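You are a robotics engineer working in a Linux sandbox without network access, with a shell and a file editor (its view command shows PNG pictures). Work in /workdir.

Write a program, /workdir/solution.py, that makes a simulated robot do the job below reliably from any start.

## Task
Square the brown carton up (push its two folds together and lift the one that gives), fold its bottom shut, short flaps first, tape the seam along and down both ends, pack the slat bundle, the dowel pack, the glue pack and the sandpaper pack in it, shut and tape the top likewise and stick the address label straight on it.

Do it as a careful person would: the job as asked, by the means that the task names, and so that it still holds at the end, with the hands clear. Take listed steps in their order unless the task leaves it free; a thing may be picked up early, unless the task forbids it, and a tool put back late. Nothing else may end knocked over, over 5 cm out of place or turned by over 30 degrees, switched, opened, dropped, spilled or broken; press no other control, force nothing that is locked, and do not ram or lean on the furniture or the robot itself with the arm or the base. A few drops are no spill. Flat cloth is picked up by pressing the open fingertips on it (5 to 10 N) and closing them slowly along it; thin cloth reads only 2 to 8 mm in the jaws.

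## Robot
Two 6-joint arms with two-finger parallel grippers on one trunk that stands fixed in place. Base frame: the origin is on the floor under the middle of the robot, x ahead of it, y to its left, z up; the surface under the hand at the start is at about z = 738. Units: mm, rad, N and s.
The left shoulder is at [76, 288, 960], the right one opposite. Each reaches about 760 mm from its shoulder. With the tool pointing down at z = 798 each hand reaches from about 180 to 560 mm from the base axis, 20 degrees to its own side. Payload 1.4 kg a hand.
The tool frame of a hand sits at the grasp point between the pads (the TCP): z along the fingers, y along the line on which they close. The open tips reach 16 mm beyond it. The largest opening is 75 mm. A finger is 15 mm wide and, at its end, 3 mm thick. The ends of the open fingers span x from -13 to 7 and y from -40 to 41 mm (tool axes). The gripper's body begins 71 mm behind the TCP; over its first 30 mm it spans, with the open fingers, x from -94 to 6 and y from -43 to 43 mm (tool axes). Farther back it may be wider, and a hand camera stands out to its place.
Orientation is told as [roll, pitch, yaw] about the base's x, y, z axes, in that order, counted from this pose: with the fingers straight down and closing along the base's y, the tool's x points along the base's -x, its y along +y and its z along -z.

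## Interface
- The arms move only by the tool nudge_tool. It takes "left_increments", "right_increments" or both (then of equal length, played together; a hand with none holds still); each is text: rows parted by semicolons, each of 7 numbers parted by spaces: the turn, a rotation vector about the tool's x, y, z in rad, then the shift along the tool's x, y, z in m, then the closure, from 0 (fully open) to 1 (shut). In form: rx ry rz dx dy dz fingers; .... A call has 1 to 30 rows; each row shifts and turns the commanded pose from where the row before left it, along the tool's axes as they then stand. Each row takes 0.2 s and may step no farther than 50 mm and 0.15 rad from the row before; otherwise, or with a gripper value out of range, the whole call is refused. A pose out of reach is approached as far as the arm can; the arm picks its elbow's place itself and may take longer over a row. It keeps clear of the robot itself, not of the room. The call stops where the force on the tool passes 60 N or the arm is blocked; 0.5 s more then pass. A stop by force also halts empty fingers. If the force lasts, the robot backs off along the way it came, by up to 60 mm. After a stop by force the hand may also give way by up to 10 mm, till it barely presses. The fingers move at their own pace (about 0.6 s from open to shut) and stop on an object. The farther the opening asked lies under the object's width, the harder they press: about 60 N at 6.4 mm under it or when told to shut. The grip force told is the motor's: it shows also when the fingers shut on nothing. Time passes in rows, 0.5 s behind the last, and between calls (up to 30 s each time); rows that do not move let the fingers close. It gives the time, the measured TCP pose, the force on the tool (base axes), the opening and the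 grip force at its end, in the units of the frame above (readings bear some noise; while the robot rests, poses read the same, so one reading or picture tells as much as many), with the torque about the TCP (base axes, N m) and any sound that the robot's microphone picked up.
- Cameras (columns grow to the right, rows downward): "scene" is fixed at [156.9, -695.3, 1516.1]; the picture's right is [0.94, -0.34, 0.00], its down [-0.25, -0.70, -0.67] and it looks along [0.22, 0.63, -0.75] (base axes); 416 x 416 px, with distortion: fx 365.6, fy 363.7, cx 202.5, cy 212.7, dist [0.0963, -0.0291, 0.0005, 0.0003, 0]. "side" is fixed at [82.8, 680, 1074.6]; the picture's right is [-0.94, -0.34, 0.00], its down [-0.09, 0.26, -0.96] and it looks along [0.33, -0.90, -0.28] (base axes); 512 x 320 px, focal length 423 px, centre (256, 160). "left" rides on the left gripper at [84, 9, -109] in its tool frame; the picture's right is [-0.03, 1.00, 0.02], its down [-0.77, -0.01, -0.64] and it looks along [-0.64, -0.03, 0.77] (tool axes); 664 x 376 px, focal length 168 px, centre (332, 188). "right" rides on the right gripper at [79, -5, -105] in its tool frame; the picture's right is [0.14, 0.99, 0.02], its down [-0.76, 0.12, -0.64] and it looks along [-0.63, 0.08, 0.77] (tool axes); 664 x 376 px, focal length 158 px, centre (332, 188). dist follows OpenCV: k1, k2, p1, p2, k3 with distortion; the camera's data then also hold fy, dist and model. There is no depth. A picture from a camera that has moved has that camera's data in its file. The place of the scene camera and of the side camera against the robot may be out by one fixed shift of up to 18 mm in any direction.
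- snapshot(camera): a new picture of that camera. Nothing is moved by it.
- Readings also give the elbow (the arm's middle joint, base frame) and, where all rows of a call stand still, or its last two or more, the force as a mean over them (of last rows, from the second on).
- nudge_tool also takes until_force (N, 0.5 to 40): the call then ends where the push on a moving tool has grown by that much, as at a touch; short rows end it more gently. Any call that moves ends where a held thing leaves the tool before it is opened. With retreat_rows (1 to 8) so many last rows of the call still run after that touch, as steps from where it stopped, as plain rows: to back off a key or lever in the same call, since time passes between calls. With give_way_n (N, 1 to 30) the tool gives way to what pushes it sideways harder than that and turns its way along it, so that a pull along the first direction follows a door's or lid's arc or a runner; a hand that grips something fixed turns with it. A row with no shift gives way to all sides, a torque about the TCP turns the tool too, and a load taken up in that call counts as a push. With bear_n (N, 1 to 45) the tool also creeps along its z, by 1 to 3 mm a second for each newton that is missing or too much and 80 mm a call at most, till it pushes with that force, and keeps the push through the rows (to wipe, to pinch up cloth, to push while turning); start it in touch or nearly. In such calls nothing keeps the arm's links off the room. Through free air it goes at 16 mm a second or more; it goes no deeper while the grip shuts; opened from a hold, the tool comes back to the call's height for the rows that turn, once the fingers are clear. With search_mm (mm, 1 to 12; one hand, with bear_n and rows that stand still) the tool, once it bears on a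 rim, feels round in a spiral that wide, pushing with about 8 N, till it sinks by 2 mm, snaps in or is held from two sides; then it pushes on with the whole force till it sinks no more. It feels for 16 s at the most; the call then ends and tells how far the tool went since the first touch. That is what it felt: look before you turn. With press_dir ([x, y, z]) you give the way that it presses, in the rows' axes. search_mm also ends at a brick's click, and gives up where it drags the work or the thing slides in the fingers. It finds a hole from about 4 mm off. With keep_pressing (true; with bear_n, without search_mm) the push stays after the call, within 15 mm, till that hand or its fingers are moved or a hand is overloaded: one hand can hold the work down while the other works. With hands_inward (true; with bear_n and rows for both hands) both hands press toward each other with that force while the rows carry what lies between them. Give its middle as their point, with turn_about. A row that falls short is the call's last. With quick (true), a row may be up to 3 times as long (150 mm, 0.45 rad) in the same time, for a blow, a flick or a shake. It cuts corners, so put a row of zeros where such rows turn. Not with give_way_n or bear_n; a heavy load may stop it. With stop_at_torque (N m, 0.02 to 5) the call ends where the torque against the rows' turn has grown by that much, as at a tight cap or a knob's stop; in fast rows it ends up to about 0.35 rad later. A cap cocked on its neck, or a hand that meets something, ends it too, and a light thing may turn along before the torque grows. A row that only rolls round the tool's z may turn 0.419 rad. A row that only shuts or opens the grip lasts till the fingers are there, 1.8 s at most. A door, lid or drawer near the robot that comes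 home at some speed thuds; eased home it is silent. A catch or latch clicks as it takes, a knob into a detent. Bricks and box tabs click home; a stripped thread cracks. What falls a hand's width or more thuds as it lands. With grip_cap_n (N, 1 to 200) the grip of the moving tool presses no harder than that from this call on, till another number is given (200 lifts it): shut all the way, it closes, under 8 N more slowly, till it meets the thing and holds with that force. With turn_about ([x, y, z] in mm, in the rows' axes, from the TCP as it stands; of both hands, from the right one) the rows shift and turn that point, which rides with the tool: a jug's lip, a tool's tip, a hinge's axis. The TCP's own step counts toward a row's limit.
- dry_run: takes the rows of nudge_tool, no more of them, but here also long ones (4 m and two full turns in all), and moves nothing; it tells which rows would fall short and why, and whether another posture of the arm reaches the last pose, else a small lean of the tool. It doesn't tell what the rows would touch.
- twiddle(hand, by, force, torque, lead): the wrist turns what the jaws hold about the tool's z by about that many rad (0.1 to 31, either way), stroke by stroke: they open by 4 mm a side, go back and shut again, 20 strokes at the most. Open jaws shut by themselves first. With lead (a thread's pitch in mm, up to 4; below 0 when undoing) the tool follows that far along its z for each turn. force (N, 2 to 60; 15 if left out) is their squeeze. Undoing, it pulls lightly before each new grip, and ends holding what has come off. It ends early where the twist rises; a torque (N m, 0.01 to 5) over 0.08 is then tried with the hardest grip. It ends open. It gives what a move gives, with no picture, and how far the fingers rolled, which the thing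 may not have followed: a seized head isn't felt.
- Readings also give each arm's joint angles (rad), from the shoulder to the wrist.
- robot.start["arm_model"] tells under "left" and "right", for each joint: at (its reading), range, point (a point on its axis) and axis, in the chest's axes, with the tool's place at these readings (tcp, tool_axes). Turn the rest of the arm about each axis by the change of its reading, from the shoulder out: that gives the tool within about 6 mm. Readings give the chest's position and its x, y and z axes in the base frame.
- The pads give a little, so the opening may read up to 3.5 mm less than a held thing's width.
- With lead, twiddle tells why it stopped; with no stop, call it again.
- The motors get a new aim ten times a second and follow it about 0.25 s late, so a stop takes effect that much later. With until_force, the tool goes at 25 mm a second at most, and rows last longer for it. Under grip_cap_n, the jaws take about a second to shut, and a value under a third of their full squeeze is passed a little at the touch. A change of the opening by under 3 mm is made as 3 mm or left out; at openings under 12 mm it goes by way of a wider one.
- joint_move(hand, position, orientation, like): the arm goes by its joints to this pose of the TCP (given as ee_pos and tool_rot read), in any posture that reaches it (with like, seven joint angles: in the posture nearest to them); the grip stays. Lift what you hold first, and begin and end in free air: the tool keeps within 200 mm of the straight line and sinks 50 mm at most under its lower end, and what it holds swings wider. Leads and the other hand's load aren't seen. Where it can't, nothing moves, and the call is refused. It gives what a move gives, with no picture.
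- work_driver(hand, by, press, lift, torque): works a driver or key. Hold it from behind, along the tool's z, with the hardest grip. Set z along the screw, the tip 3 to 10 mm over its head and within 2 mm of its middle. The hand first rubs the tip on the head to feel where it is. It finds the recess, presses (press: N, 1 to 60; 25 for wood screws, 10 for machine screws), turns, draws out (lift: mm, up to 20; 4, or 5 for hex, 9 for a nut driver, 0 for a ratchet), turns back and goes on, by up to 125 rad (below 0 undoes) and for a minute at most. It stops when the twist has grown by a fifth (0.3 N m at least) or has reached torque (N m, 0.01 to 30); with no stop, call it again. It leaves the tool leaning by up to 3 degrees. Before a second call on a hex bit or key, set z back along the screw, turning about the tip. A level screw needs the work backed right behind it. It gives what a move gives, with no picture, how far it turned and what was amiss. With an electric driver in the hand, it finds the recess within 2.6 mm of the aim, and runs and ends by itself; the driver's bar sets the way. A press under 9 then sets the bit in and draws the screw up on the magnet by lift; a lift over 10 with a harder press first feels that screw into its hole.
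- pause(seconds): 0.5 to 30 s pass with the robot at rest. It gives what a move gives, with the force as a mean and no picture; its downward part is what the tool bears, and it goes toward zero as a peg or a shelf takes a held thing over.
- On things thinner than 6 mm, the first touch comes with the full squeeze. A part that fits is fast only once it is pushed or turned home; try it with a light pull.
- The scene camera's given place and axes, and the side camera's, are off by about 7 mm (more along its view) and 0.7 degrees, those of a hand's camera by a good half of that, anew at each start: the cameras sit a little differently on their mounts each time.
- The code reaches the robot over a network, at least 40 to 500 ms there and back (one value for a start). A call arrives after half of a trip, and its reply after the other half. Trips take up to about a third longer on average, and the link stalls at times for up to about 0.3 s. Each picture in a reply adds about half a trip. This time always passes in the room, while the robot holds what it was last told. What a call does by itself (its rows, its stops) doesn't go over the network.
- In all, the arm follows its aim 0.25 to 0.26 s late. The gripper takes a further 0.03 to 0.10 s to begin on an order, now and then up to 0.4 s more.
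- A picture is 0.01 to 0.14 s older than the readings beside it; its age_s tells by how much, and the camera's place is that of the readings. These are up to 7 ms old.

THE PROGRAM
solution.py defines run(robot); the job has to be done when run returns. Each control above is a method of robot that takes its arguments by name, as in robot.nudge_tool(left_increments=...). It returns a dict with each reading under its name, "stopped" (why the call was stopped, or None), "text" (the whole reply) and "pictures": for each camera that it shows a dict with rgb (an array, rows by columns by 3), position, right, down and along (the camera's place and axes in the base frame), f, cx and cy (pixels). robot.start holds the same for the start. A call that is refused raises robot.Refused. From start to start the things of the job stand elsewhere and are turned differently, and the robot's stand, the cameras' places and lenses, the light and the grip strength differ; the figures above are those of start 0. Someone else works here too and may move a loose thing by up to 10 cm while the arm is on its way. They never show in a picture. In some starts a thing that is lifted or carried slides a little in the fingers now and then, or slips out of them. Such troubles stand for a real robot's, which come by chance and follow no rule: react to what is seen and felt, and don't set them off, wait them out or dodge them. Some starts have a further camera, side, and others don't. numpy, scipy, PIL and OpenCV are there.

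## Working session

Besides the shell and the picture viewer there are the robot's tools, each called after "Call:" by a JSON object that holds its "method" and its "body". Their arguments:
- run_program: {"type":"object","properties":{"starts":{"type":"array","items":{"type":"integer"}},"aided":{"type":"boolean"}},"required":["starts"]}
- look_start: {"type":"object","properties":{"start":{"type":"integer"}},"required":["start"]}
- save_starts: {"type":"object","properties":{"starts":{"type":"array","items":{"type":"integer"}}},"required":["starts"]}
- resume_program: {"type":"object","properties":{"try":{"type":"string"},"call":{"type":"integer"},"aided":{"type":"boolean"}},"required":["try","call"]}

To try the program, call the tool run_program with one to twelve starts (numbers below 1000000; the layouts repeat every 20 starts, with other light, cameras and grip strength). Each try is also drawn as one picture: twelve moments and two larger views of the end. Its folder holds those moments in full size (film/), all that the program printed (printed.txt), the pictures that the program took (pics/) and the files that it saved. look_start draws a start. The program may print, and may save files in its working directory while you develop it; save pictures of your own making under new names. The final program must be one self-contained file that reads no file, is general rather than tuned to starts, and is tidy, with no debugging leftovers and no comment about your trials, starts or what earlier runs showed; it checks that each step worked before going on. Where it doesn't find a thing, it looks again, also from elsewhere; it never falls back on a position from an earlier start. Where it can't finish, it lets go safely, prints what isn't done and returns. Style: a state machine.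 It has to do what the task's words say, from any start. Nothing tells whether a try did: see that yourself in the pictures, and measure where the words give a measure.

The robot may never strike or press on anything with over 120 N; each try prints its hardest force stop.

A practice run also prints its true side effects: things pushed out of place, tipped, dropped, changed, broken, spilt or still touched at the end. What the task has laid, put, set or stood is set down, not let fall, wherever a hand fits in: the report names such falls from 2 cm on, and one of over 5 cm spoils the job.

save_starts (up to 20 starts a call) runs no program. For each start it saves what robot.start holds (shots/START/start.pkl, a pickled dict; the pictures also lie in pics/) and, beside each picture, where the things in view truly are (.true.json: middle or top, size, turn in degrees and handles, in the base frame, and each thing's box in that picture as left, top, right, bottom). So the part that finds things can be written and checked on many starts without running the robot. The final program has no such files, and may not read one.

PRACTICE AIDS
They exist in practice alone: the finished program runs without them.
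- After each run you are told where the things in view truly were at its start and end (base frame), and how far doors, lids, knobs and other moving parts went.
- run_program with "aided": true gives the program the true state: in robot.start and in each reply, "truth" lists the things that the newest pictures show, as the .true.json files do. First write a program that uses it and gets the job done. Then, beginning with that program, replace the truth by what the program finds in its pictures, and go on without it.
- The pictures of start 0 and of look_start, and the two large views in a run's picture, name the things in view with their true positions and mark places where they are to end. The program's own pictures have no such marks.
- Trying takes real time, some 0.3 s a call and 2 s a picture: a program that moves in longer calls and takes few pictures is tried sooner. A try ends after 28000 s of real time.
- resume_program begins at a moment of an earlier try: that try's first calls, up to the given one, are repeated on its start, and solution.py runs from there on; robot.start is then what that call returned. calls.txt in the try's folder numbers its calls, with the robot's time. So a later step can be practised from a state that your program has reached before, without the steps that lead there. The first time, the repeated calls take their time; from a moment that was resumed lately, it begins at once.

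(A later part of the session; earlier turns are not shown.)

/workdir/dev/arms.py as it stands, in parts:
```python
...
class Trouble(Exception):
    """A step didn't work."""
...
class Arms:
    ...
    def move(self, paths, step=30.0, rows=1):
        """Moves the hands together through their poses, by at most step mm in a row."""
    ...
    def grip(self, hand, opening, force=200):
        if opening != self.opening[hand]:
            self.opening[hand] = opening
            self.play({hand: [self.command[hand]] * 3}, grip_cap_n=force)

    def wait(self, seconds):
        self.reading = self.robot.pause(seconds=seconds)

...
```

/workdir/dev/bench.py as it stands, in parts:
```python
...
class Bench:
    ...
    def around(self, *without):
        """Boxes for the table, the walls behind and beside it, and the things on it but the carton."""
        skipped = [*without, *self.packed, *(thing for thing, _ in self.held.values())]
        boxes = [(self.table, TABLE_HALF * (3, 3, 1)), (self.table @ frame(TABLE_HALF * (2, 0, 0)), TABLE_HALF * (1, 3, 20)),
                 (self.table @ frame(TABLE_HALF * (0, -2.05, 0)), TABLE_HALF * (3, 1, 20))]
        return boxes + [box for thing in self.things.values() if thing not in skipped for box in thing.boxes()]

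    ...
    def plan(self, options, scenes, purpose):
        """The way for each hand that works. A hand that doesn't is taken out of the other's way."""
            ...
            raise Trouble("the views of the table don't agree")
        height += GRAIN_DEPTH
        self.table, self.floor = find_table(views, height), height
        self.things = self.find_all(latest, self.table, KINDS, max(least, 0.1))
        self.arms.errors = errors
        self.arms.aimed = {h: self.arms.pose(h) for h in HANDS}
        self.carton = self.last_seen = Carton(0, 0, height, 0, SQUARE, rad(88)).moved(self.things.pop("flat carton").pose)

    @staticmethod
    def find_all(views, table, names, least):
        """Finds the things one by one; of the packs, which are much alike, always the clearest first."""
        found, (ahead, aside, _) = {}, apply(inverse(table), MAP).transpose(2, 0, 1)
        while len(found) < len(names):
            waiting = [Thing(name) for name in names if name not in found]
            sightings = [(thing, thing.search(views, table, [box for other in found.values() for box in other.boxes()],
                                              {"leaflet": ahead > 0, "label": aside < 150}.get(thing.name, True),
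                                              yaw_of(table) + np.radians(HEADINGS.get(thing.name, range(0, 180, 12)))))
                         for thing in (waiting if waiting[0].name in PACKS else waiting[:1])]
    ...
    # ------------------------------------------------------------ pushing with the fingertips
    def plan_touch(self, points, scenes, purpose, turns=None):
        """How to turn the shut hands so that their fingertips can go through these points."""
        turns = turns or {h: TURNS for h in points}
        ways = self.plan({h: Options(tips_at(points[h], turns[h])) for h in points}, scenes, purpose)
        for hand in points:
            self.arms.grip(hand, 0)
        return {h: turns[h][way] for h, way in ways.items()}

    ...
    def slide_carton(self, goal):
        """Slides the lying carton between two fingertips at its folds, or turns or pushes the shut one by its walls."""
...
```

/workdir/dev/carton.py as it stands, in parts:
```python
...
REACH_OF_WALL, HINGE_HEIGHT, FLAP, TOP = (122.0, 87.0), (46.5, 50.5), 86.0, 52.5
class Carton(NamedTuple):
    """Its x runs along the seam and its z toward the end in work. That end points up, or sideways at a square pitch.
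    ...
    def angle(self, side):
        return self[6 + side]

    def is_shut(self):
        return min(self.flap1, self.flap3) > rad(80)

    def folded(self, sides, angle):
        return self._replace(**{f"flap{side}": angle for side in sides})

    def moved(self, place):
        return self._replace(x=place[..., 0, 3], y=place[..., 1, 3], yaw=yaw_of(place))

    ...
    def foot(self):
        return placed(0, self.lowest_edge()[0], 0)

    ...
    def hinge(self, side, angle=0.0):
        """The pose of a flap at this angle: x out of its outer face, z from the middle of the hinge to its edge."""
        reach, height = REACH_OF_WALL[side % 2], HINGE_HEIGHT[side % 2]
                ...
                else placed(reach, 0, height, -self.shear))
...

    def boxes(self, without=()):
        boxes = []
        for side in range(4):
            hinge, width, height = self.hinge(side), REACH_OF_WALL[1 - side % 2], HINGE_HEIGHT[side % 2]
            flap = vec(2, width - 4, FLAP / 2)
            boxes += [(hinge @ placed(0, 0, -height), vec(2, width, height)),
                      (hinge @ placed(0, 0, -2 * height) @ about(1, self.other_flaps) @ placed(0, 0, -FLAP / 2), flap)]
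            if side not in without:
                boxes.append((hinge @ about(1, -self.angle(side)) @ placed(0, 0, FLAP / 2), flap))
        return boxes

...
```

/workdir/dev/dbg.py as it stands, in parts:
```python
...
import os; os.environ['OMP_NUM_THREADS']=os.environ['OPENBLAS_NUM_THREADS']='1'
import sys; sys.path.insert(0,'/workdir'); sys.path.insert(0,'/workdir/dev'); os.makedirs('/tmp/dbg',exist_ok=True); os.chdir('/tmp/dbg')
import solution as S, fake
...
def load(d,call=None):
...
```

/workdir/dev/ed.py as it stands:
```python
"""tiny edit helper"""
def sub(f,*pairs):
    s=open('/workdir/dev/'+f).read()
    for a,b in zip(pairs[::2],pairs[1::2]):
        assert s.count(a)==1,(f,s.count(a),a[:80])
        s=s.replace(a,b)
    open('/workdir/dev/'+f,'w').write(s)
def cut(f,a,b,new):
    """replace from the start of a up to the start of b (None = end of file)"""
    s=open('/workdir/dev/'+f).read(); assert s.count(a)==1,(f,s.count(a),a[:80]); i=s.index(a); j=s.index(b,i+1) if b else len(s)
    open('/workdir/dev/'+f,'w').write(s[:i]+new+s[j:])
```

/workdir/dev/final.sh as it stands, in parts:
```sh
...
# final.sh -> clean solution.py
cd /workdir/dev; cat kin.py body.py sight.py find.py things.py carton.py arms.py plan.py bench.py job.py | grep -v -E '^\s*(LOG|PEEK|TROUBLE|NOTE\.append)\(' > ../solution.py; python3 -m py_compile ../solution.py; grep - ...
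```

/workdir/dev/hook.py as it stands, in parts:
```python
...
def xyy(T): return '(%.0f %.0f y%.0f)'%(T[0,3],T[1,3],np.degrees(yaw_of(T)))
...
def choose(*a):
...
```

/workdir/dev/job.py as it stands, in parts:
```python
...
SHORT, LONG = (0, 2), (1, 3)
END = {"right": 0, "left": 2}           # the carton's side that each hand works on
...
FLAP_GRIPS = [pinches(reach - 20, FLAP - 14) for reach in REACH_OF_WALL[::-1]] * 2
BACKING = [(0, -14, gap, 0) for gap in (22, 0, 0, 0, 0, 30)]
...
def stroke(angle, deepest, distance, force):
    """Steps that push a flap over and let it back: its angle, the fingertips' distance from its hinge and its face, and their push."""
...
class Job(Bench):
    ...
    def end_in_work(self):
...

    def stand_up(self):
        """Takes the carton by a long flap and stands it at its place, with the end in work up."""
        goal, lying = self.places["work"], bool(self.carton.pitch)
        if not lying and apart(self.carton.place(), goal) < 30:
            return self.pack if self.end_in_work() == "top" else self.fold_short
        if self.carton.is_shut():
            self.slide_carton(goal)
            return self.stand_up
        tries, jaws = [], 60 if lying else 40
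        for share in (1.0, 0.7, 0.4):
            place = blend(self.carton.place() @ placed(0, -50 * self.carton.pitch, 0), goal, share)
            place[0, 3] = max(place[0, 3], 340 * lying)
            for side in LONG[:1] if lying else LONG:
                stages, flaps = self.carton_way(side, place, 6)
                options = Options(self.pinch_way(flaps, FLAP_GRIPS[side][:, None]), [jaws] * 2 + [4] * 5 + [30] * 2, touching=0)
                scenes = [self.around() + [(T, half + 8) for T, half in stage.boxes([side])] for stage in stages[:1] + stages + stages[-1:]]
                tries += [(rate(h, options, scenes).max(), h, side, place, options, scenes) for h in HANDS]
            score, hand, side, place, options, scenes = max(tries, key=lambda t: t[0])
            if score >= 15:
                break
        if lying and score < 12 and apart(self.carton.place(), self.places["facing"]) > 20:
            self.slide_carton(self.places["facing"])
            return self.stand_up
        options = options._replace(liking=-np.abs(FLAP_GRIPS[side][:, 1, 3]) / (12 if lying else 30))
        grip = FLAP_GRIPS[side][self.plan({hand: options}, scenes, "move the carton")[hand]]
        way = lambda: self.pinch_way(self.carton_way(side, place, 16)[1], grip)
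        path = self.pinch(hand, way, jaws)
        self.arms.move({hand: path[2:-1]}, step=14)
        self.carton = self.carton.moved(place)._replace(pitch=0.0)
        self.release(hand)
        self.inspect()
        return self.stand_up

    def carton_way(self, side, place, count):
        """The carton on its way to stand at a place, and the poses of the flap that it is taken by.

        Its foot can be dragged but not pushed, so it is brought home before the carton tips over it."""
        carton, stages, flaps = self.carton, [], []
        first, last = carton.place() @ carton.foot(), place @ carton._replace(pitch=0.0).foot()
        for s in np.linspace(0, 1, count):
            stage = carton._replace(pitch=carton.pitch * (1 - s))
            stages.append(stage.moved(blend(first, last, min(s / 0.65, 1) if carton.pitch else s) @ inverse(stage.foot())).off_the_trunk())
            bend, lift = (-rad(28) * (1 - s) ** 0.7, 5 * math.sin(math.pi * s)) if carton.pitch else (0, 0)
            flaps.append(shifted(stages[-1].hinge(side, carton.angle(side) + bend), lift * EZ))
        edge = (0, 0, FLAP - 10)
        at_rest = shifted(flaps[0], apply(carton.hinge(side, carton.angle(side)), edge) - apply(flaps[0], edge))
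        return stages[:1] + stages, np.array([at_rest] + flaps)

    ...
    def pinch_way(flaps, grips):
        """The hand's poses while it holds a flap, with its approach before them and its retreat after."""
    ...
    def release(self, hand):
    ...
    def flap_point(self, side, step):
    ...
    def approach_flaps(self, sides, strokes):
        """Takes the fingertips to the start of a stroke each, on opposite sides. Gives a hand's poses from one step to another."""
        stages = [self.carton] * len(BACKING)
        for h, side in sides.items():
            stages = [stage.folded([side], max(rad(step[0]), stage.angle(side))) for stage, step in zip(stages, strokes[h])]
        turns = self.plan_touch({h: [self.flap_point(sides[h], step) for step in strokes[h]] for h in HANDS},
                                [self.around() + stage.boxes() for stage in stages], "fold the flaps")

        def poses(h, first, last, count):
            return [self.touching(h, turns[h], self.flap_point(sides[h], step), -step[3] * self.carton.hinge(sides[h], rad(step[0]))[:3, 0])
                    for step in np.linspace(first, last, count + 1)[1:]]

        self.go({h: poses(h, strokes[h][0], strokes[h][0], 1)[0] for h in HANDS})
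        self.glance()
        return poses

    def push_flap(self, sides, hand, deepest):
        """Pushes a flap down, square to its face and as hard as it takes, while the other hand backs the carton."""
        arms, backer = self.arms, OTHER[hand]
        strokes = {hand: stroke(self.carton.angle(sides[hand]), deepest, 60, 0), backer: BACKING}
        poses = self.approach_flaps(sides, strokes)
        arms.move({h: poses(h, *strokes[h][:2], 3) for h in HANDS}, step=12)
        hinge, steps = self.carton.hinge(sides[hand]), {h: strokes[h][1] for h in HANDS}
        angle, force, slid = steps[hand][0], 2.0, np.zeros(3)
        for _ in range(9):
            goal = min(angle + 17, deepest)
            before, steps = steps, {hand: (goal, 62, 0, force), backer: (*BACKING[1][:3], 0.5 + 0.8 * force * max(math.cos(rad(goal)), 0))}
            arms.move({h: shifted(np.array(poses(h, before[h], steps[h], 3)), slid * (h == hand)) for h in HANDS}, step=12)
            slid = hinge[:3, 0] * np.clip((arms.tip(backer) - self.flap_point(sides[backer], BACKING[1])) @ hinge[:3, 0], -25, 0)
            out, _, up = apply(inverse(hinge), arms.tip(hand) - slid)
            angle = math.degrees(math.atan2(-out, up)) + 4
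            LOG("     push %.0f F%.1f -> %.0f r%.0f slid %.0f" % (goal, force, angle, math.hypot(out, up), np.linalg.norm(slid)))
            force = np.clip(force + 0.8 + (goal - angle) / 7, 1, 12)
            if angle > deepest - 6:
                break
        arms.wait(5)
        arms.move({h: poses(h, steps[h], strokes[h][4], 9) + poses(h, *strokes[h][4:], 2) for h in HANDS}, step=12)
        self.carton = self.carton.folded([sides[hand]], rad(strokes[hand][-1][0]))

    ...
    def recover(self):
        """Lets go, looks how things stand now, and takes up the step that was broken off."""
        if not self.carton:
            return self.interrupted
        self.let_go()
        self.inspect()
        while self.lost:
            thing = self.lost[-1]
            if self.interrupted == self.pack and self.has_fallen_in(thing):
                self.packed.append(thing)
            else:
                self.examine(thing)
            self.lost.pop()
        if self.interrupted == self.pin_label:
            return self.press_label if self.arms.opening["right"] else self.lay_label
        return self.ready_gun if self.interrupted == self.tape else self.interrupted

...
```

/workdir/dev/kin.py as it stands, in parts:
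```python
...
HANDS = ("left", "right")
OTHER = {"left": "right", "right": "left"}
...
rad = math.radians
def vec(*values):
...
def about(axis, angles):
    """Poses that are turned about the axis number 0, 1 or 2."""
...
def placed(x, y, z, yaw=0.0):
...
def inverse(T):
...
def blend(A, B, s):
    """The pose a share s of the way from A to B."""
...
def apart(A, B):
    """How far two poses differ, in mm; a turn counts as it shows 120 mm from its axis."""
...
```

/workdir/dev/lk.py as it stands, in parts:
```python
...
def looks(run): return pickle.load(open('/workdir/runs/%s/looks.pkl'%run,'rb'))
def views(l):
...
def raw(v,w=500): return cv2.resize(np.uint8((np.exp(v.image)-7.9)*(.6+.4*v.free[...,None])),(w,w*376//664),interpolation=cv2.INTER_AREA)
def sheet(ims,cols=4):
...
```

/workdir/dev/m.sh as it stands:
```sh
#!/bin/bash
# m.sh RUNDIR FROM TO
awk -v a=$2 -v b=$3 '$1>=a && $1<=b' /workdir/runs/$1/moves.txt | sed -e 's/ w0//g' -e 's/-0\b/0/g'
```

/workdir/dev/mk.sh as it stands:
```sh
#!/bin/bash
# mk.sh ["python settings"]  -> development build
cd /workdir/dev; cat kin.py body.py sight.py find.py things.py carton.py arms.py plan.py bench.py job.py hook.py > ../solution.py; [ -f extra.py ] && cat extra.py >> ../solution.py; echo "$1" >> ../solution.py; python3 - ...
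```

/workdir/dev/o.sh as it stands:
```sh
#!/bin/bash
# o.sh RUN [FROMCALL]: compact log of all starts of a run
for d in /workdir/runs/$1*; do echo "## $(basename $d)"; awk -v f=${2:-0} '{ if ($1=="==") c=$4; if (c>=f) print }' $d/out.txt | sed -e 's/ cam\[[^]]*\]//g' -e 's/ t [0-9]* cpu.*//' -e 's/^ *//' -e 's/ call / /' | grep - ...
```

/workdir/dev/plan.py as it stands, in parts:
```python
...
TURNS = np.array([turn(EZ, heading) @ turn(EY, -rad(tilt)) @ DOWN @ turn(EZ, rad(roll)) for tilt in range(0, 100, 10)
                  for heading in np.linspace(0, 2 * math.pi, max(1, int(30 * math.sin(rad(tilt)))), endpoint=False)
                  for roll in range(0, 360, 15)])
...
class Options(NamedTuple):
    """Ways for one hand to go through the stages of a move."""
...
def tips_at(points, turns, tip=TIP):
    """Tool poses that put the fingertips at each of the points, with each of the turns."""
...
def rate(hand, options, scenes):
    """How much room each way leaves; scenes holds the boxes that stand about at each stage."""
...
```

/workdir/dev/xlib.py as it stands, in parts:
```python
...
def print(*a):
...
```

```bash
cd /workdir/dev; cat > /tmp/e1.py <<'E'
import sys; sys.path.insert(0,'/workdir/dev')
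from ed import *
sub('carton.py','''            flap = vec(2, width - 4, FLAP / 2)
            boxes += [(hinge @ placed(0, 0, -height), vec(2, width, height)),
                      (hinge @ placed(0, 0, -2 * height) @ about(1, self.other_flaps) @ placed(0, 0, -FLAP / 2), flap)]
            if side not in without:
                boxes.append((hinge @ about(1, -self.angle(side)) @ placed(0, 0, FLAP / 2), flap))
''','''            flap = vec(2, width - 4, FLAP / 2)
            boxes += [(hinge @ placed(0, 0, -height), vec(2, width, height)),
                      (hinge @ placed(0, 0, -2 * height) @ about(1, self.other_flaps) @ placed(0, 0, -FLAP / 2), flap)]
            if side not in without:
                boxes.append((hinge @ about(1, -self.angle(side)) @ placed(0, 0, FLAP / 2), flap + berth * (side % 2)))
''','''    def boxes(self, without=()):
''','''    def boxes(self, without=(), berth=0.0):
        """Its walls and flaps but those of some sides, with a berth round the long flaps."""
''')
E
python3 /tmp/e1.py; ./mk.sh ""; cat > /tmp/t1.py <<'E'
import sys; sys.path.insert(0,'/workdir/dev')
from dbg import *
def az(R): z=R[:3,2]; return 'az%.0f tilt%.0f'%(np.degrees(np.arctan2(z[1],z[0])),np.degrees(np.arccos(-z[2])))
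for run,call in (('087_start147',289),('087_start156',None),('087_start140',None)):
  job=load(run,call); W=job.places['work']; print(run,xyy(W))
  for a0,a2 in ((23,24),(24,23),(58,23),(23,58)):
    job.carton=Carton(0,0,job.floor,0,flap0=rad(a0),flap2=rad(a2)).moved(W)
    hand='right' if a0<a2 else 'left'; sides=END
    strokes = {hand: stroke(job.carton.angle(sides[hand]), 102, 60, 0), OTHER[hand]: BACKING}
    stages = [job.carton] * len(BACKING)
    for h, side in sides.items():
        stages = [stage.folded([side], max(rad(step[0]), stage.angle(side))) for stage, step in zip(stages, strokes[h])]
    options={h:Options(tips_at([job.flap_point(sides[h], step) for step in strokes[h]],TURNS)) for h in HANDS}
    out=[]
    for berth in (0,10,20,30):
        sc,w=choose(options,[job.around()+s.boxes(berth=berth) for s in stages]); out.append('%d: %.0f %s'%(berth,sc,az(TURNS[w[hand]])))
    print('  ',hand,a0,a2,' | '.join(out))
E
python3 /tmp/t1.py
```

```text
087_start147 (380 -10 y-65)
   right 23 24 0: 27 az82 tilt50 | 10: 27 az82 tilt50 | 20: 21 az95 tilt40 | 30: 11 az72 tilt10
   left 24 23 0: 27 az-26 tilt30 | 10: 27 az-65 tilt50 | 20: 27 az-51 tilt30 | 30: 27 az-65 tilt50
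   left 58 23 0: 27 az-26 tilt30 | 10: 27 az-65 tilt50 | 20: 27 az-51 tilt30 | 30: 27 az-65 tilt50
   right 23 58 0: 27 az82 tilt50 | 10: 27 az82 tilt50 | 20: 21 az95 tilt40 | 30: 11 az72 tilt10
087_start156 (380 -10 y-65)
   right 23 24 0: 27 az51 tilt30 | 10: 27 az82 tilt50 | 20: 17 az95 tilt40 | 30: 8 az72 tilt10
   left 24 23 0: 27 az-26 tilt30 | 10: 27 az-65 tilt50 | 20: 27 az-51 tilt30 | 30: 27 az-65 tilt50
   left 58 23 0: 27 az-26 tilt30 | 10: 27 az-65 tilt50 | 20: 27 az-51 tilt30 | 30: 27 az-65 tilt50
   right 23 58 0: 27 az51 tilt30 | 10: 27 az82 tilt50 | 20: 17 az95 tilt40 | 30: 8 az72 tilt10
087_start140 (380 -10 y-65)
   right 23 24 0: 27 az51 tilt30 | 10: 27 az82 tilt50 | 20: 21 az95 tilt40 | 30: 11 az72 tilt10
   left 24 23 0: 27 az-26 tilt30 | 10: 27 az-65 tilt50 | 20: 27 az-51 tilt30 | 30: 27 az-65 tilt50
   left 58 23 0: 27 az-26 tilt30 | 10: 27 az-65 tilt50 | 20: 27 az-51 tilt30 | 30: 27 az-65 tilt50
   right 23 58 0: 27 az51 tilt30 | 10: 27 az82 tilt50 | 20: 21 az95 tilt40 | 30: 11 az72 tilt10
```

```bash
cd /workdir/dev; cat > /tmp/e2.py <<'E'
import sys; sys.path.insert(0,'/workdir/dev')
from ed import *
cut('job.py','''    def stand_up(self):''','''        if lying and score < 12''','''    def stand_up(self):
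        """Takes the carton by a long flap and stands it square at its place, with the end in work up."""
        goal, lying = self.places["work"], bool(self.carton.pitch)
        in_place = not lying and apart(self.carton.place(), goal) < 30
        if in_place and (abs(self.carton.shear) < rad(6.5) or self.visits["set square"] >= 8):
            return self.pack if self.end_in_work() == "top" else self.fold_short
        self.visits["set square"] += in_place
        if self.carton.is_shut():
            self.slide_carton(goal)
            return self.stand_up
        tries, jaws = [], 60 if lying else 40
        for share in (1.0, 0.7, 0.4):
            for side in LONG[:1] if lying else LONG:
                place = blend(self.carton.place() @ placed(0, -50 * self.carton.pitch, 0), goal, share)
                place[0, 3] = max(place[0, 3], 340 * lying)
                held, opposite = ((inverse(place) @ self.carton.hinge(s))[0, 3] * (not lying) for s in (side, 4 - side))
                place = place @ placed(np.clip(opposite, -18, 18) * in_place, 0, 0)
                stages, flaps = self.carton_way(side, place, 6)
                options = Options(self.pinch_way(flaps, FLAP_GRIPS[side][:, None]), [jaws] * 2 + [4] * 5 + [30] * 2, touching=0)
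                scenes = [self.around() + [(T, half + 8) for T, half in stage.boxes([side])] for stage in stages[:1] + stages + stages[-1:]]
                tries += [(rate(h, options, scenes).max(), abs(held) > abs(opposite), h, side, place, options, scenes) for h in HANDS]
            score, _, hand, side, place, options, scenes = max(tries, key=lambda t: t[0] + 12 * (t[0] >= 15 and t[1] and in_place))
            if score >= 15:
                break
''')
sub('job.py','''        self.carton = self.carton.moved(place)._replace(pitch=0.0)
        self.release(hand)''','''        self.carton = self.carton.moved(place)._replace(pitch=0.0, shear=self.carton.shear / 3)
        self.release(hand)''',
'''place @ carton._replace(pitch=0.0).foot()''','''place @ carton._replace(pitch=0.0, shear=0.0).foot()''',
'''            stage = carton._replace(pitch=carton.pitch * (1 - s))''','''            stage = carton._replace(pitch=carton.pitch * (1 - s), shear=carton.shear * (1 - s))''',
'''        turns = self.plan_touch({h: [self.flap_point(sides[h], step) for step in strokes[h]] for h in HANDS},
                                [self.around() + stage.boxes() for stage in stages], "fold the flaps")
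''','''        options = {h: Options(tips_at([self.flap_point(sides[h], step) for step in strokes[h]], TURNS)) for h in HANDS}
        scenes = [self.around() + stage.boxes(berth=12 * (sides is END)) for stage in stages]
        if choose(options, scenes)[0] < 14:
            scenes = [self.around() + stage.boxes() for stage in stages]
        turns = {h: TURNS[way] for h, way in self.plan(options, scenes, "fold the flaps").items()}
        for hand in HANDS:
            self.arms.grip(hand, 0)
''',
'''            force = np.clip(force + 0.8 + (goal - angle) / 7, 1, 12)
            if angle > deepest - 6:
                break
        arms.wait(5)
        arms.move({h: poses(h, steps[h], strokes[h][4], 9) + poses(h, *strokes[h][4:], 2) for h in HANDS}, step=12)
''','''            force, on_flap = np.clip(force + 0.8 + (goal - angle) / 7, 1, 12), math.hypot(out, up) > 33
            if angle > deepest - 6 or not on_flap:
                break
        arms.wait(5)
        arms.move({h: poses(h, steps[h], strokes[h][4], 9) + poses(h, *strokes[h][4:], 2) for h in HANDS}, step=12)
        if not on_flap or angle < deepest - (6 if sides is END else 20):
            raise Trouble("the flap hasn't gone down")
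''',
'''        return self.ready_gun if self.interrupted == self.tape else self.interrupted''',
'''        return {self.tape: self.ready_gun, self.fold_short: self.stand_up, self.fold_long: self.stand_up}.get(self.interrupted, self.interrupted)''')
cut('bench.py','''    def plan_touch(''','''    @staticmethod
    def touching(''','')
E
python3 /tmp/e2.py; ./o.sh 087_start156 520 | cut -c1-150 | grep -v "push\|roll" | tail -42 | head -32; grep -h -A1 "span" ../runs/08[237]*/out.txt | grep inspect | awk '{print $3,$4,$5,$6}' | tr '\n' ';'
```

```text
>> 549 heard: rip
>> 550 heard: rip
>> 553 heard: snap
== check_tape 558
562 inspect C(380 -6 y-71 p0 s-1|90 90 90 90) q0.52
tape [66 67 65 65 66 66 46 50] unseen 0 [256 -173 136] 
== tip_over 564
578 inspect C(382 -8 y-93 p0 s1|90 90 90 90) q0.48
== tip_over 578
578 plan turn the carton over 31 l az-98 tilt50 r az82 tilt50
pads [-9 -64 76] [9 64 76]
peek 588 axis 26 C(382 -7 y-97 p0 s0|90 90 91 90) TILT 26  [341 96 264] [315 -101 257]
span 246.74150975569347 246.17858206661788
594 inspect C(370 -6 y-94 p90 s0|0 0 0 0) q0.27 !! FAILED !! true C(436 -10 y-96 p0 s0|90 90 90 90) 
598 inspect C(436 -9 y-96 p0 s0|90 90 90 90) q0.56
== tip_over 598
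peek 599 axis 0 C(436 -10 y-96 p0 s0|90 90 90 90)  [543 163 220] [476 -206 172]
== recover 599
605 inspect C(436 -9 y-96 p0 s0|90 90 90 90) q0.65
== tip_over 605
peek 606 axis 0 C(436 -10 y-96 p0 s0|90 90 90 90)  [567 179 199] [496 -143 317]
== recover 606
612 inspect C(436 -9 y-96 p0 s0|90 90 90 90) q0.66
== tip_over 612
peek 613 axis 0 C(436 -10 y-96 p0 s0|90 90 90 90)  [567 179 201] [469 -114 262]
== recover 613
619 inspect C(436 -9 y-96 p0 s0|90 90 90 90) q0.67
== tip_over 619
peek 620 axis 0 C(436 -10 y-96 p0 s0|90 90 90 90)  [566 179 200] [468 -116 259]
== recover 620
626 inspect C(436 -9 y-96 p0 s0|90 90 90 90) q0.68
== tip_over 626
C(336 38 y-97 p90;C(366 -6 y-90 p90;C(366 -7 y-97 p90;C(356 31 y-89 p90;C(365 -8 y-91 p90;C(360 -6 y-96 p90;C(364 -17 y-73 p90;C(370 -6 y-96 p90;C(365 -6 y-96 p90;C(392 -10 y-97 p90;C(363 -15 y-90 p90;C(370 -5 y-96 p90;C(365 -11 y-91 p90;C(392 -10 y-98 p90;C(357 -17 y-72 p90;C(370 -6 y-95 p90;C(373 -7 y-96 p90;C(370 -6 y-94 p90;C(374 -10 y-94 p90;
```

```bash
cd /workdir/dev; for f in ../runs/0[678]*/out.txt; do grep -B1 " span" $f | grep -o "axis [0-9]*" | head -1 | tr -d 'axis \n'; echo -n " "; done | tr -s ' '; echo; for f in ../runs/0[678]*/out.txt; do grep " span" $f | awk '{printf "%.0f ", $2-$3}'; done; echo; ./m.sh 087_start156 583 591 | cut -c1-200; python3 - <<'E'
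import sys; sys.path.insert(0,'/workdir/dev')
import cv2,glob
print(sorted(glob.glob('/workdir/runs/087_start156/pics/*scene*'))[:9])
E
```

```text
 71 90 68 76 90 90 71 52 50 76 68 12 68 59 72 65 76 73 42 74 79 73 75 72 90 68 90 75 77 67 80 68 76 50 73 72 76 73 78 75 40 75 39 67 70 71 34 69 71 71 26 49 
0 19 -1 -1 33 24 12 13 -0 -1 0 -1 -0 1 -1 -0 -2 -0 -0 -1 -1 -1 -1 -2 -1 -0 -1 32 -1 41 -1 0 -1 -1 -1 -1 -0 -1 -1 -1 -1 -1 -1 -0 -1 -0 0 -0 -1 -1 -0 -1 -1 1 -1 
585 l [324 97 178] e[3 0 1] F[1 1 0] w75 | r [309 -100 177] e[-3 2 -1] F[0 -3 2] w75
586 l [323 98 177] e[6 20 -18] F[0 9 0] w75 | r [309 -100 176] e[0 -13 -19] F[0 -8 0] w75
587 l [341 96 264] e[11 19 -18] F[0 8 -1] w75 | r [315 -101 257] e[-7 -14 -25] F[-1 -6 -2] w75
589 l [394 95 185] e[13 25 -13] F[1 7 -1] w75 | r [363 -100 185] e[-10 -13 -14] F[-1 -8 1] w75
590 l [391 121 185] e[3 -2 3] F[-1 0 0] w75 | r [371 -134 179] e[-5 3 -3] F[0 1 0] w75
591 l [344 154 217] e[5 -2 1] F[0 0 0] w75
['/workdir/runs/087_start156/pics/000_scene.json', '/workdir/runs/087_start156/pics/000_scene.png', '/workdir/runs/087_start156/pics/641_scene.json', '/workdir/runs/087_start156/pics/641_scene.png', '/workdir/runs/087_start156/pics/652_scene.json', '/workdir/runs/087_start156/pics/652_scene.png', '/workdir/runs/087_start156/pics/659_scene.json', '/workdir/runs/087_start156/pics/659_scene.png', '/workdir/runs/087_start156/pics/666_scene.json']
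```

```bash
cd /workdir/dev; ./o.sh 087_start154 400 | cut -c1-170 | grep -v "push\|roll\|heard" | head -44; cat top.py | head -8
```

```text
## 087_start154
== fold_long 401
401 plan fold the flaps 26 l az-98 tilt50 r az14 tilt60
415 inspect C(388 -8 y-67 p0 s2|92 52 94 48) q0.78
== fold_long 415
== ready_gun 415
419 see tape  2 True (34 -530 y-54) d27 err [-2 0 -1] fit 0.78/0.87
419 plan move the tape gun 48 r az126 tilt15
422 see tape  1 False (34 -530 y-54) d0 err [-2 0 -1] fit 0.27/0.87
TROUBLE 426 ready_gun the tape gun has moved 48 shift_gun>pick>check_on
== recover 426
432 inspect C(386 -9 y-67 p0 s2|90 54 98 46) q0.72
== ready_gun 432
436 plan move the tape gun 48 r az126 tilt15
438 see tape  1 False (36 -532 y-53) d4 err [0 -2 0] fit 0.35/0.87
== ready_gun 447
451 see tape  2 False (248 -214 y136) d11 err [-3 3 0] fit 0.46/0.87
== tape 456
456 plan tape the seam 18 l az-67 tilt36 r az23 tilt80
459 see tape  1 False (163 -196 y-13) d397 err [-88 21 31] fit 0.45/0.87
463 see tape  2 True (180 -191 y-25) d407 err [-71 26 19] fit 0.75/0.87
TROUBLE 463 tape the tape gun has moved 18 pick>check_on
== recover 463
469 inspect C(388 -9 y-67 p0 s1|90 53 97 49) q0.85
== ready_gun 469
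TROUBLE 473 ready_gun there is no room to move the tape gun 0 shift_gun>plan>plan
peek 474 axis 0 C(387 -9 y-66 p0 s2|92 52 96 49)  [462 110 267] [321 -260 149]
== recover 474
480 inspect C(386 -10 y-67 p0 s2|90 53 98 49) q0.57
== ready_gun 480
TROUBLE 485 ready_gun there is no room to move the tape gun 0 shift_gun>plan>plan
peek 486 axis 0 C(386 -9 y-66 p0 s2|92 52 96 49)  [461 110 268] [40 -147 171]
== recover 486
492 inspect C(388 -9 y-67 p0 s1|90 53 98 49) q0.86
== ready_gun 492
TROUBLE 496 ready_gun there is no room to move the tape gun 0 shift_gun>plan>plan
peek 497 axis 0 C(386 -9 y-66 p0 s2|92 52 96 49)  [459 111 269] [320 -259 148]
== recover 497
503 inspect C(387 -10 y-67 p0 s2|90 53 99 49) q0.56
== ready_gun 503
TROUBLE 507 ready_gun there is no room to move the tape gun 0 shift_gun>plan>plan
peek 508 axis 0 C(387 -9 y-66 p0 s2|92 52 96 49)  [461 110 268] [133 -145 166]
== recover 508
514 inspect C(388 -9 y-67 p0 s1|90 53 99 49) q0.86
"""top.py STATE [strips] dirs... : top views at the first start of a state -> pics/z.png"""
from dbg import *
def draw(job,title,W=300):
    k=W/1400; im=np.full((int(800*k),W,3),255,np.uint8)
    def poly(T,h,c,t=1):
        p=apply(T,np.array([(-1,-1,0),(1,-1,0),(1,1,0),(-1,1,0)])*h); cv2.polylines(im,[np.int32(np.c_[W/2-p[:,1]*k,(800-p[:,0])*k]*16)],True,c,t,cv2.LINE_AA,4)
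    poly(job.table,TABLE_HALF,(120,120,120)); poly(*TRUNK[0],(0,0,0))
    for T,h in job.work_zones() if job.places else []: poly(T,h,(200,230,200))
```

```bash
cd /workdir/dev; cat things.py; cat lk.py; ls ../runs/087_start154/pics | wc -l; grep -n "^ *4\(5[0-9]\|6[0-3]\)\b" ../runs/087_start154/calls.txt | cut -c1-100
```

```text
# ---------------------------------------------------------------- the table and the things on it
TABLE_HALF = vec(372, 675, 50)
PACKS = ("slat bundle", "sandpaper pack", "glue pack", "dowel pack")
KINDS = {  # half sizes, the share by which they vary, and pairs of tints that may set its top and its rim off from the table
    "tape gun": ((153, 62, 29), 0, [(tint(1, 0.2), tint(1.4, 2.2))]),
    "flat carton": ((205, 135.5, 5.5), 0, [(tint(*hue, 0.3), 4 * tint(*hue)) for hue in ((-0.2, 1), (0.6, 0.8), (1, 0), (0.6, -0.8))]),
    "label": ((57, 38, 38), 0, [(tint(0, 0, 0.6), tint(0.2, 0.4, 1.2))]),
    "leaflet": ((30, 210, 1), 0, [(tint(-1, -1.4, 0.6), tint(-0.7, -0.3, 2))]),
    "dowel pack": ((42, 23.5, 16), 0.04, [(tint(-2, 0), tint(-5, 1))]),
    "sandpaper pack": ((49.5, 25.5, 12), 0.04, [(tint(1.2, 1, 0.2), tint(2, 2, 0.3))]),
    "slat bundle": ((100, 22.5, 11.5), 0.01, [(tint(-0.2, -0.2, 1), tint(0.4, 0))]),
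    "glue pack": ((54.5, 20, 17), 0.04, [(tint(-1, -1.4, 0.6), tint(-4, -5)), (tint(-1.4, 0, 0.6), tint(-5, 2))]),
}
GUN_HANDLE = (placed(-91, -17.5, 0), vec(60, 11, 15))
# How the gun rests on the table after none to three quarter turns about its length.
SIDES = placed(0, 0, vec(0, 17, -2, 20)) @ about(1, -np.radians((0, 6.6, 5, 21.4))) @ about(0, np.radians((0, 90, 180, 270)))
LEAFLET = (placed(65, 0, 131) @ about(1, rad(35.5)), vec(2, 210, 163))
LEAFLET_FOOT = (placed(-17, 0, 0), vec(14, 215, 1))
LABEL = (placed(0, 0, 38), vec(57, 38, 0.2))
FEEDER = (placed(27, 0, 0), vec(59, 60, 37))
LOOKS = {"tape gun": [GUN_HANDLE] + [(placed(35, 9, 0, rad(30 * k)), vec(52.5, 14.2, 24)) for k in range(6)],
         "leaflet": [LEAFLET], "label": [LABEL]}
BULK = {"tape gun": [GUN_HANDLE, (placed(35, 9, 0), vec(50, 50, 29)), (placed(112, -28, 0, rad(-30)), vec(48, 22, 29))],
        "leaflet": [(placed(90, 0, 0), vec(120, 235, 3)), LEAFLET], "label": [(placed(14, 0, 0), vec(74, 64, 41))]}


def side_of(pose):
    return round(2 * math.atan2(pose[2, 1], pose[2, 2]) / math.pi) % 4


def label_plates(rows):
    """The label with its end bent up, for rows of x, y, z, yaw, roll, pitch and bend."""
    x, y, z, yaw, roll, pitch, bend = rows.T
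    crease = placed(x, y, z, yaw) @ about(1, pitch) @ about(0, roll) @ placed(-19, 0, 0)
    return (np.stack([crease @ placed(38, 0, 0), crease @ about(1, bend) @ placed(-19, 0, 0)], 1),
            np.tile(vec((38, 38, 0.2), (19, 38, 0.2)), (len(rows), 1, 1)))


BENT_LABEL = Shape(label_plates, np.zeros(7), KINDS["label"][2][0][1], 10, False)


def find_table(views, height):
    """The table as a box. Its edges are lines at its height on which the views agree."""
    slopes, count = 0.0, 1.0
    for view in views:
        pixels = view.project(MAP + (0, 0, height))
        seen = cv2.erode(np.uint8(view.shows(pixels)), np.ones((7, 7)))[..., None, None]
        slopes, count = slopes + seen * np.stack(np.gradient(cv2.GaussianBlur(view.colours(pixels), (0, 0), 1.5), axis=(0, 1)), -1), count + seen

    def best_place(yaw):
        axes = about(2, yaw)[:2, :2]
        steep = np.linalg.norm(slopes.reshape(-1, 3, 2) @ axes, axis=1)
        votes, places = np.maximum(steep - 2 * steep[:, ::-1], 0) / (steep.sum(1, keepdims=True) + 0.02), MAP[..., :2].reshape(-1, 2) @ axes
        score, middle = 0.0, []
        for axis, middles in enumerate((np.arange(380, 720, 4), np.arange(-300, 200, 4))):
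            counts, bins = np.histogram(places[:, axis], 600, (-1200, 1200), weights=votes[:, axis])
            lines = np.convolve(counts, (-1, -1, -1, -1, 0, 1, 2, 2, 2, 1, 0, -1, -1, -1, -1), "same")
            both = sum(np.interp(middles + s * TABLE_HALF[axis], bins[1:] - 2, lines) for s in (1, -1))
            score, middle = score + both.max(), middle + [middles[both.argmax()]]
        return score, *(axes @ middle), height, yaw

    guesses = [place[1:] for place in sorted(map(best_place, np.radians(range(-45, 46))))[-12:]]
    top = Shape(lambda rows: (placed(*rows.T)[:, None], np.tile(TABLE_HALF * (1, 1, 0.01), (len(rows), 1, 1))), guesses[0], (0, 0, 0), 40, False)
    rows = [top.settle(guess, (15, 15, 0, 0.02), views, (5, 2.5)) for guess in guesses]
    return placed(*rows[top.evidence(rows, views, 6.0)[0].argmax()]) @ placed(0, 0, -TABLE_HALF[2])


class Thing:
    """Something that stands on the table; its pose is that of its middle. The label's is half way up its feeder."""

    def __init__(self, name):
        self.name, self.half, self.tint = name, vec(*KINDS[name][0]), KINDS[name][2][0][1]
        self.pose, self.home, self.clarity = None, None, 0.0

    def boxes(self, pose=None):
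        pose = self.pose if pose is None else pose
        return [Solid(pose @ part, half) for part, half in BULK.get(self.name, [(np.eye(4), self.half)])]

    def looks(self, rows, side):
        """Its boxes for rows of x, y, the table's height, yaw and scale."""
        poses = placed(rows[:, 0], rows[:, 1], rows[:, 2] + rows[:, 4] * self.half[2], rows[:, 3])[:, None]
        parts, halves = map(np.array, zip(*LOOKS.get(self.name, [(np.eye(4), self.half)])))
        return poses @ SIDES[side] @ parts, rows[:, None, 4:] * halves

    def fit(self, views, height, x, y, yaw, side=0):
        """Fits its shape near a place, and at first sight its size too; gives its pose, half sizes and how well it fits."""
        size, guess = self.half.max(), (x, y, height, yaw, 1)
        shape = Shape(lambda rows: self.looks(rows, side), guess, self.tint, 10 if size < 200 else 16, self.name in PACKS)
        spread = 8 + size / 12, 8 + size / 12, 1.5, 0.03 + 10 / size, 0 if self.clarity else KINDS[self.name][1]
        values = shape.settle(guess, spread, views, (4.5, 3, 2, 1.4, 1))
        x, y, _, yaw, scale = values
        total, seen = shape.evidence([values], views, 3.0)[:, 0]
        return placed(x, y, height + scale * self.half[2], yaw) @ SIDES[side], scale * self.half, total / (seen + 8) * (abs(scale - 1) < 0.12)

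    def search(self, views, table, others, allowed, yaws):
        """Looks for it on a map of the table and fits its shape where it may be."""
        height = table[2, 3] + TABLE_HALF[2]
        colours, seen = colour_map(views, height + self.half[2] * (2 if self.name == "label" else 1.3))
        valid = seen & covered(MAP, [(table, TABLE_HALF)], -4) & ~covered(MAP, others, 8)
        plans, found = [{"tape gun": LOOKS["tape gun"], "leaflet": [LEAFLET_FOOT]}.get(self.name, [(np.eye(4), self.half)])], []
        if self.name == "tape gun" and self.home is not None:
            plans += [[(resting @ GUN_HANDLE[0], GUN_HANDLE[1])] for resting in SIDES[1:]]
        for (top_tint, self.tint), (side, plan) in itertools.product(KINDS[self.name][2], enumerate(plans)):
            for *place, contrast in itertools.islice(spots(plan, colours @ top_tint, valid, allowed, yaws), 5):
                pose, _, fit = self.fit(views, height, *place, side)
                if not covered(pose[:3, 3], others):
                    found.append((fit * (contrast if len(plans) == 1 else 1), self.tint, pose))
        if not found:
            return None, self.half, 0.0
        NOTE.append(found)
        _, self.tint, pose = max(found, key=lambda f: f[0])
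        return self.fit(views, height, *pose[:2, 3], yaw_of(pose), side_of(pose))
"""looks loader: L=looks('051_start0'); views(l); crop(); sheet()"""
from dbg import *
import glob
def looks(run): return pickle.load(open('/workdir/runs/%s/looks.pkl'%run,'rb'))
def views(l):
    out=[]
    for d in l['views']:
        v=View.__new__(View); v.__dict__.update(d); v.image=np.log(np.float32(cv2.imdecode(d['image'],1))+8); v.free=np.unpackbits(d['free']).reshape(v.image.shape[:2]); out.append(v)
    return out
def stack(boxes): return np.array([b[0] for b in boxes]),np.array([b[1] for b in boxes])
def crop(v,c,r,sets=(),n=330,text=''):
    c=np.asarray(c,float); eye=v.pose[:3,3]; R=aim(c-eye,EZ); g=np.linspace(-r,r,n); X,Y=np.meshgrid(g,g); px=v.project(c+X[...,None]*R[:,1]-Y[...,None]*R[:,0])
    im=np.ascontiguousarray(np.uint8(255*(np.clip(np.exp(v.colours(px))-8,0,255)/255*(.5+.5*v.shows(px))[...,None])**.8))
    for boxes,col in sets:
        poses,halves=stack(boxes)
        b,_,u=edge_points(halves,r/20); P=np.einsum('nab,nb->na',poses[b,:3,:3],halves[b]*u)+poses[b,:3,3]; P=P[first_hit(eye,P-eye,poses,halves)>.998]
        d=(P-eye)@R; d=d[d[:,2]>1]; d=d[:,:2]/d[:,2:]*np.linalg.norm(c-eye)/r*(n-1)/2
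        for a,bb in d[np.abs(d).max(1)<n/2-1]: im[int(n/2-a),int(n/2+bb)]=col
    cv2.putText(im,text,(3,14),0,.45,(255,255,0),1); return im
def raw(v,w=500): return cv2.resize(np.uint8((np.exp(v.image)-7.9)*(.6+.4*v.free[...,None])),(w,w*376//664),interpolation=cv2.INTER_AREA)
def sheet(ims,cols=4):
    ims=list(ims); ims+=[0*ims[0]]*(-len(ims)%cols); cv2.imwrite('/workdir/pics/z.png',np.vstack([np.hstack(ims[i:i+cols]) for i in range(0,len(ims),cols)])[...,::-1])
322
450:450 884.5 s nudge_tool
451:451 884.6 s snapshot
452:452 896.2 s nudge_tool
453:453 897.4 s nudge_tool
454:454 897.5 s snapshot
455:455 900.0 s nudge_tool
456:456 900.1 s snapshot
457:457 901.2 s nudge_tool
458:458 907.8 s nudge_tool
459:459 907.9 s snapshot
460:460 914.5 s nudge_tool
461:461 914.6 s snapshot
462:462 920.9 s nudge_tool
463:463 921.0 s snapshot
```

```bash
cd /workdir/dev; cat fv.py; grep -n "def see_thing" -A22 hook.py | cut -c1-220; ./o.sh 087_start154 447 | grep "see tape" | head; grep "see tape" ../runs/087_start154/out.txt | cut -c1-120; python3 - <<'E'
import sys; sys.path.insert(0,'/workdir/dev')
from lk import *
L=looks('087_start154'); print([(l['call'],list(l.keys())) for l in L if 445<l['call']<470][:8])
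E
```

```text
"""fv.py RUN:CALL ...: fit on the look; crops with fit (red) and truth (green)"""
from lk import *
ims=[]; L={}
for a in sys.argv[1:]:
    r,c=a.split(':'); L.setdefault(r,looks(r)); l=[l for l in L[r] if l['call']==int(c)][0]; t=Carton(*(l['truth'] or l['prior'])); vs=views(l)
    f,q=Carton(*l['prior']).fit(vs,*((30,8) if l['who']=='inspect' else (10,0)))
    print(a,np.round(np.degrees(l['prior'][5:10])),np.round(np.degrees(f[5:10])),'q%.2f'%q,'ev',np.round(CARTON_SHAPE.evidence([f,CARTON_SHAPE.settle(t,t.leeway(10),vs)],vs,3.0),1).tolist())
    for v in vs[-2:]: ims.append(crop(v,t.pose()[:3,3],230,[(f.boxes(),(255,0,0))],n=300,text=a[9:]+v.hand[0]))
sheet(ims,4)
67:    def see_thing(s,thing,views,reach):
68-        if FAKE: return True
69-        b=thing.pose; ok=Job.see_thing(s,thing,views,reach); t=s.arms.robot.fresh.get({'tape gun':'red tape gun','label':'address label'}.get(thing.name,thing.name))
70-        if SAVE: Dev.looks.append(dict(call=s.arms.robot.n,who='thing',name=thing.name,prior=b,half=thing.half,truth=t,views=[dict(v.__dict__,image=cv2.imencode('.png',np.uint8(np.exp(v.image)-7.5))[1],free=np.packbit
71-        LOG('  ',s.arms.robot.n,'see',thing.name[:5],len(views),ok,xyy(thing.pose),'d%.0f'%apart(b,thing.pose),*(['err',np.r_[thing.pose[:2,3]-t['centre'][:2],np.degrees(wrap(yaw_of(thing.pose)-rad(t['yaw']),SQUARE))]
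72-    def part_with(s,*a): return None if FAKE else Job.part_with(s,*a)
73-    def see_label(s,views,near): return near if FAKE else Job.see_label(s,views,near)
74-    def plan(s,options,scenes,purpose):
75-        t=time.process_time(); ways=Job.plan(s,options,scenes,purpose)
76-        LOG('  ',s.arms.robot.n,'plan',purpose,'%.0f'%LAST[0],*['%s %s'%(h[0],dsc(options[h].poses[w,1])) for h,w in ways.items()]); return ways
77-    def choose_places(s):
78-        f=FAKE and '/tmp/fake/%d/places.pkl'%s.arms.robot.r.layout
79-        if f and os.path.exists(f): s.places=pickle.load(open(f,'rb')); return s.clear_space
80-        r=Job.choose_places(s)
81-        if f: pickle.dump(s.places,open(f,'wb'))
82-        return r
83-    def take_stock(s,views):
84-        if not FAKE:
85-            try: Job.take_stock(s,views)
86-            finally: Dev.looks.append(dict(call=s.arms.robot.n,who='survey',truth=dict(s.arms.robot.truth),floor=s.floor,table=s.table,views=[dict(v.__dict__,image=cv2.imencode('.png',np.uint8(np.exp(v.image)-7.5))[1]
87-            T=s.arms.robot.truth; LOG('   found',*['%s %.0f/%.2f'%(n[:4],np.linalg.norm(t.pose[:2,3]-T[k]['centre'][:2]),t.clarity) for n,t in s.things.items() for k in [{'tape gun':'red tape gun','label':'address lab
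88-        F=pickle.load(open('/workdir/dev/found.pkl','rb')); N=s.arms.robot.r.layout; s.table,th=F[N%20]; s.floor=s.table[2,3]+50; rng=np.random.default_rng(N)
89-        D=np.eye(4) if N<20 else placed(*rng.uniform(-4,4,2),0) if N<1000 else placed(400+rng.uniform(-25,25),rng.uniform(-40,40),0,rad(rng.uniform(-8,8)))@placed(-400,0,0); s.table=D@s.table
451 see tape  2 False (248 -214 y136) d11 err [-3 3 0] fit 0.46/0.87
459 see tape  1 False (163 -196 y-13) d397 err [-88 21 31] fit 0.45/0.87
463 see tape  2 True (180 -191 y-25) d407 err [-71 26 19] fit 0.75/0.87
   419 see tape  2 True (34 -530 y-54) d27 err [-2 0 -1] fit 0.78/0.87
   422 see tape  1 False (34 -530 y-54) d0 err [-2 0 -1] fit 0.27/0.87
   426 see tape  2 True (35 -531 y-53) d3 err [-1 -1 -0] fit 0.59/0.87
   436 see tape  2 True (34 -531 y-54) d2 err [-2 -1 -1] fit 0.65/0.87
   438 see tape  1 False (36 -532 y-53) d4 err [-0 -2 0] fit 0.35/0.87
   451 see tape  2 False (248 -214 y136) d11 err [-3 3 -0] fit 0.46/0.87
   456 see tape  2 True (246 -217 y136) d3 err [-5 0 -0] fit 0.91/0.87
   459 see tape  1 False (163 -196 y-13) d397 err [-88 21 31] fit 0.45/0.87
   463 see tape  2 True (180 -191 y-25) d407 err [-71 26 19] fit 0.75/0.87
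   473 see tape  2 True (179 -189 y-26) d5 err [-72 28 18] fit 0.70/0.87
   485 see tape  2 True (179 -190 y-26) d1 err [-72 27 18] fit 0.78/0.87
   496 see tape  2 True (181 -189 y-28) d5 err [-70 28 16] fit 0.71/0.87
   507 see tape  2 True (180 -190 y-27) d3 err [-71 27 17] fit 0.79/0.87
   518 see tape  2 True (180 -188 y-28) d4 err [-71 29 16] fit 0.69/0.87
   529 see tape  2 True (179 -189 y-28) d2 err [-72 28 16] fit 0.79/0.87
[(451, ['call', 'who', 'name', 'prior', 'half', 'truth', 'views']), (456, ['call', 'who', 'name', 'prior', 'half', 'truth', 'views']), (459, ['call', 'who', 'name', 'prior', 'half', 'truth', 'views']), (463, ['call', 'who', 'name', 'prior', 'half', 'truth', 'views']), (469, ['call', 'who', 'state', 'prior', 'truth', 'miss', 'note', 'views'])]
```

```bash
cd /workdir/dev; cat > tv.py <<'E'
"""tv.py RUN:CALL ... raw views of thing looks with truth"""
from lk import *
ims=[]; L={}
for a in sys.argv[1:]:
    r,c=a.split(':'); L.setdefault(r,looks(r)); l=[l for l in L[r] if l['call']==int(c) and l['who']=='thing'][0]; t=l['truth']; print(a,t and {k:t[k] for k in t if k in('centre','yaw','size')})
    for v in views(l)[-2:]: im=raw(v,400); cv2.putText(im,a[9:]+v.hand[0],(3,14),0,.45,(255,255,0),1); ims.append(im)
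sheet(ims,3)
E
python3 tv.py 087_start154:456 087_start154:459 087_start154:463
```

```text
087_start154:456 {'centre': [251.0, -217.0, 763.0], 'size': [307.0, 125.0, 58.0], 'yaw': 136.0}
087_start154:459 {'centre': [251.0, -217.0, 763.0], 'size': [307.0, 125.0, 58.0], 'yaw': 136.0}
087_start154:463 {'centre': [251.0, -217.0, 763.0], 'size': [307.0, 125.0, 58.0], 'yaw': 136.0}
```

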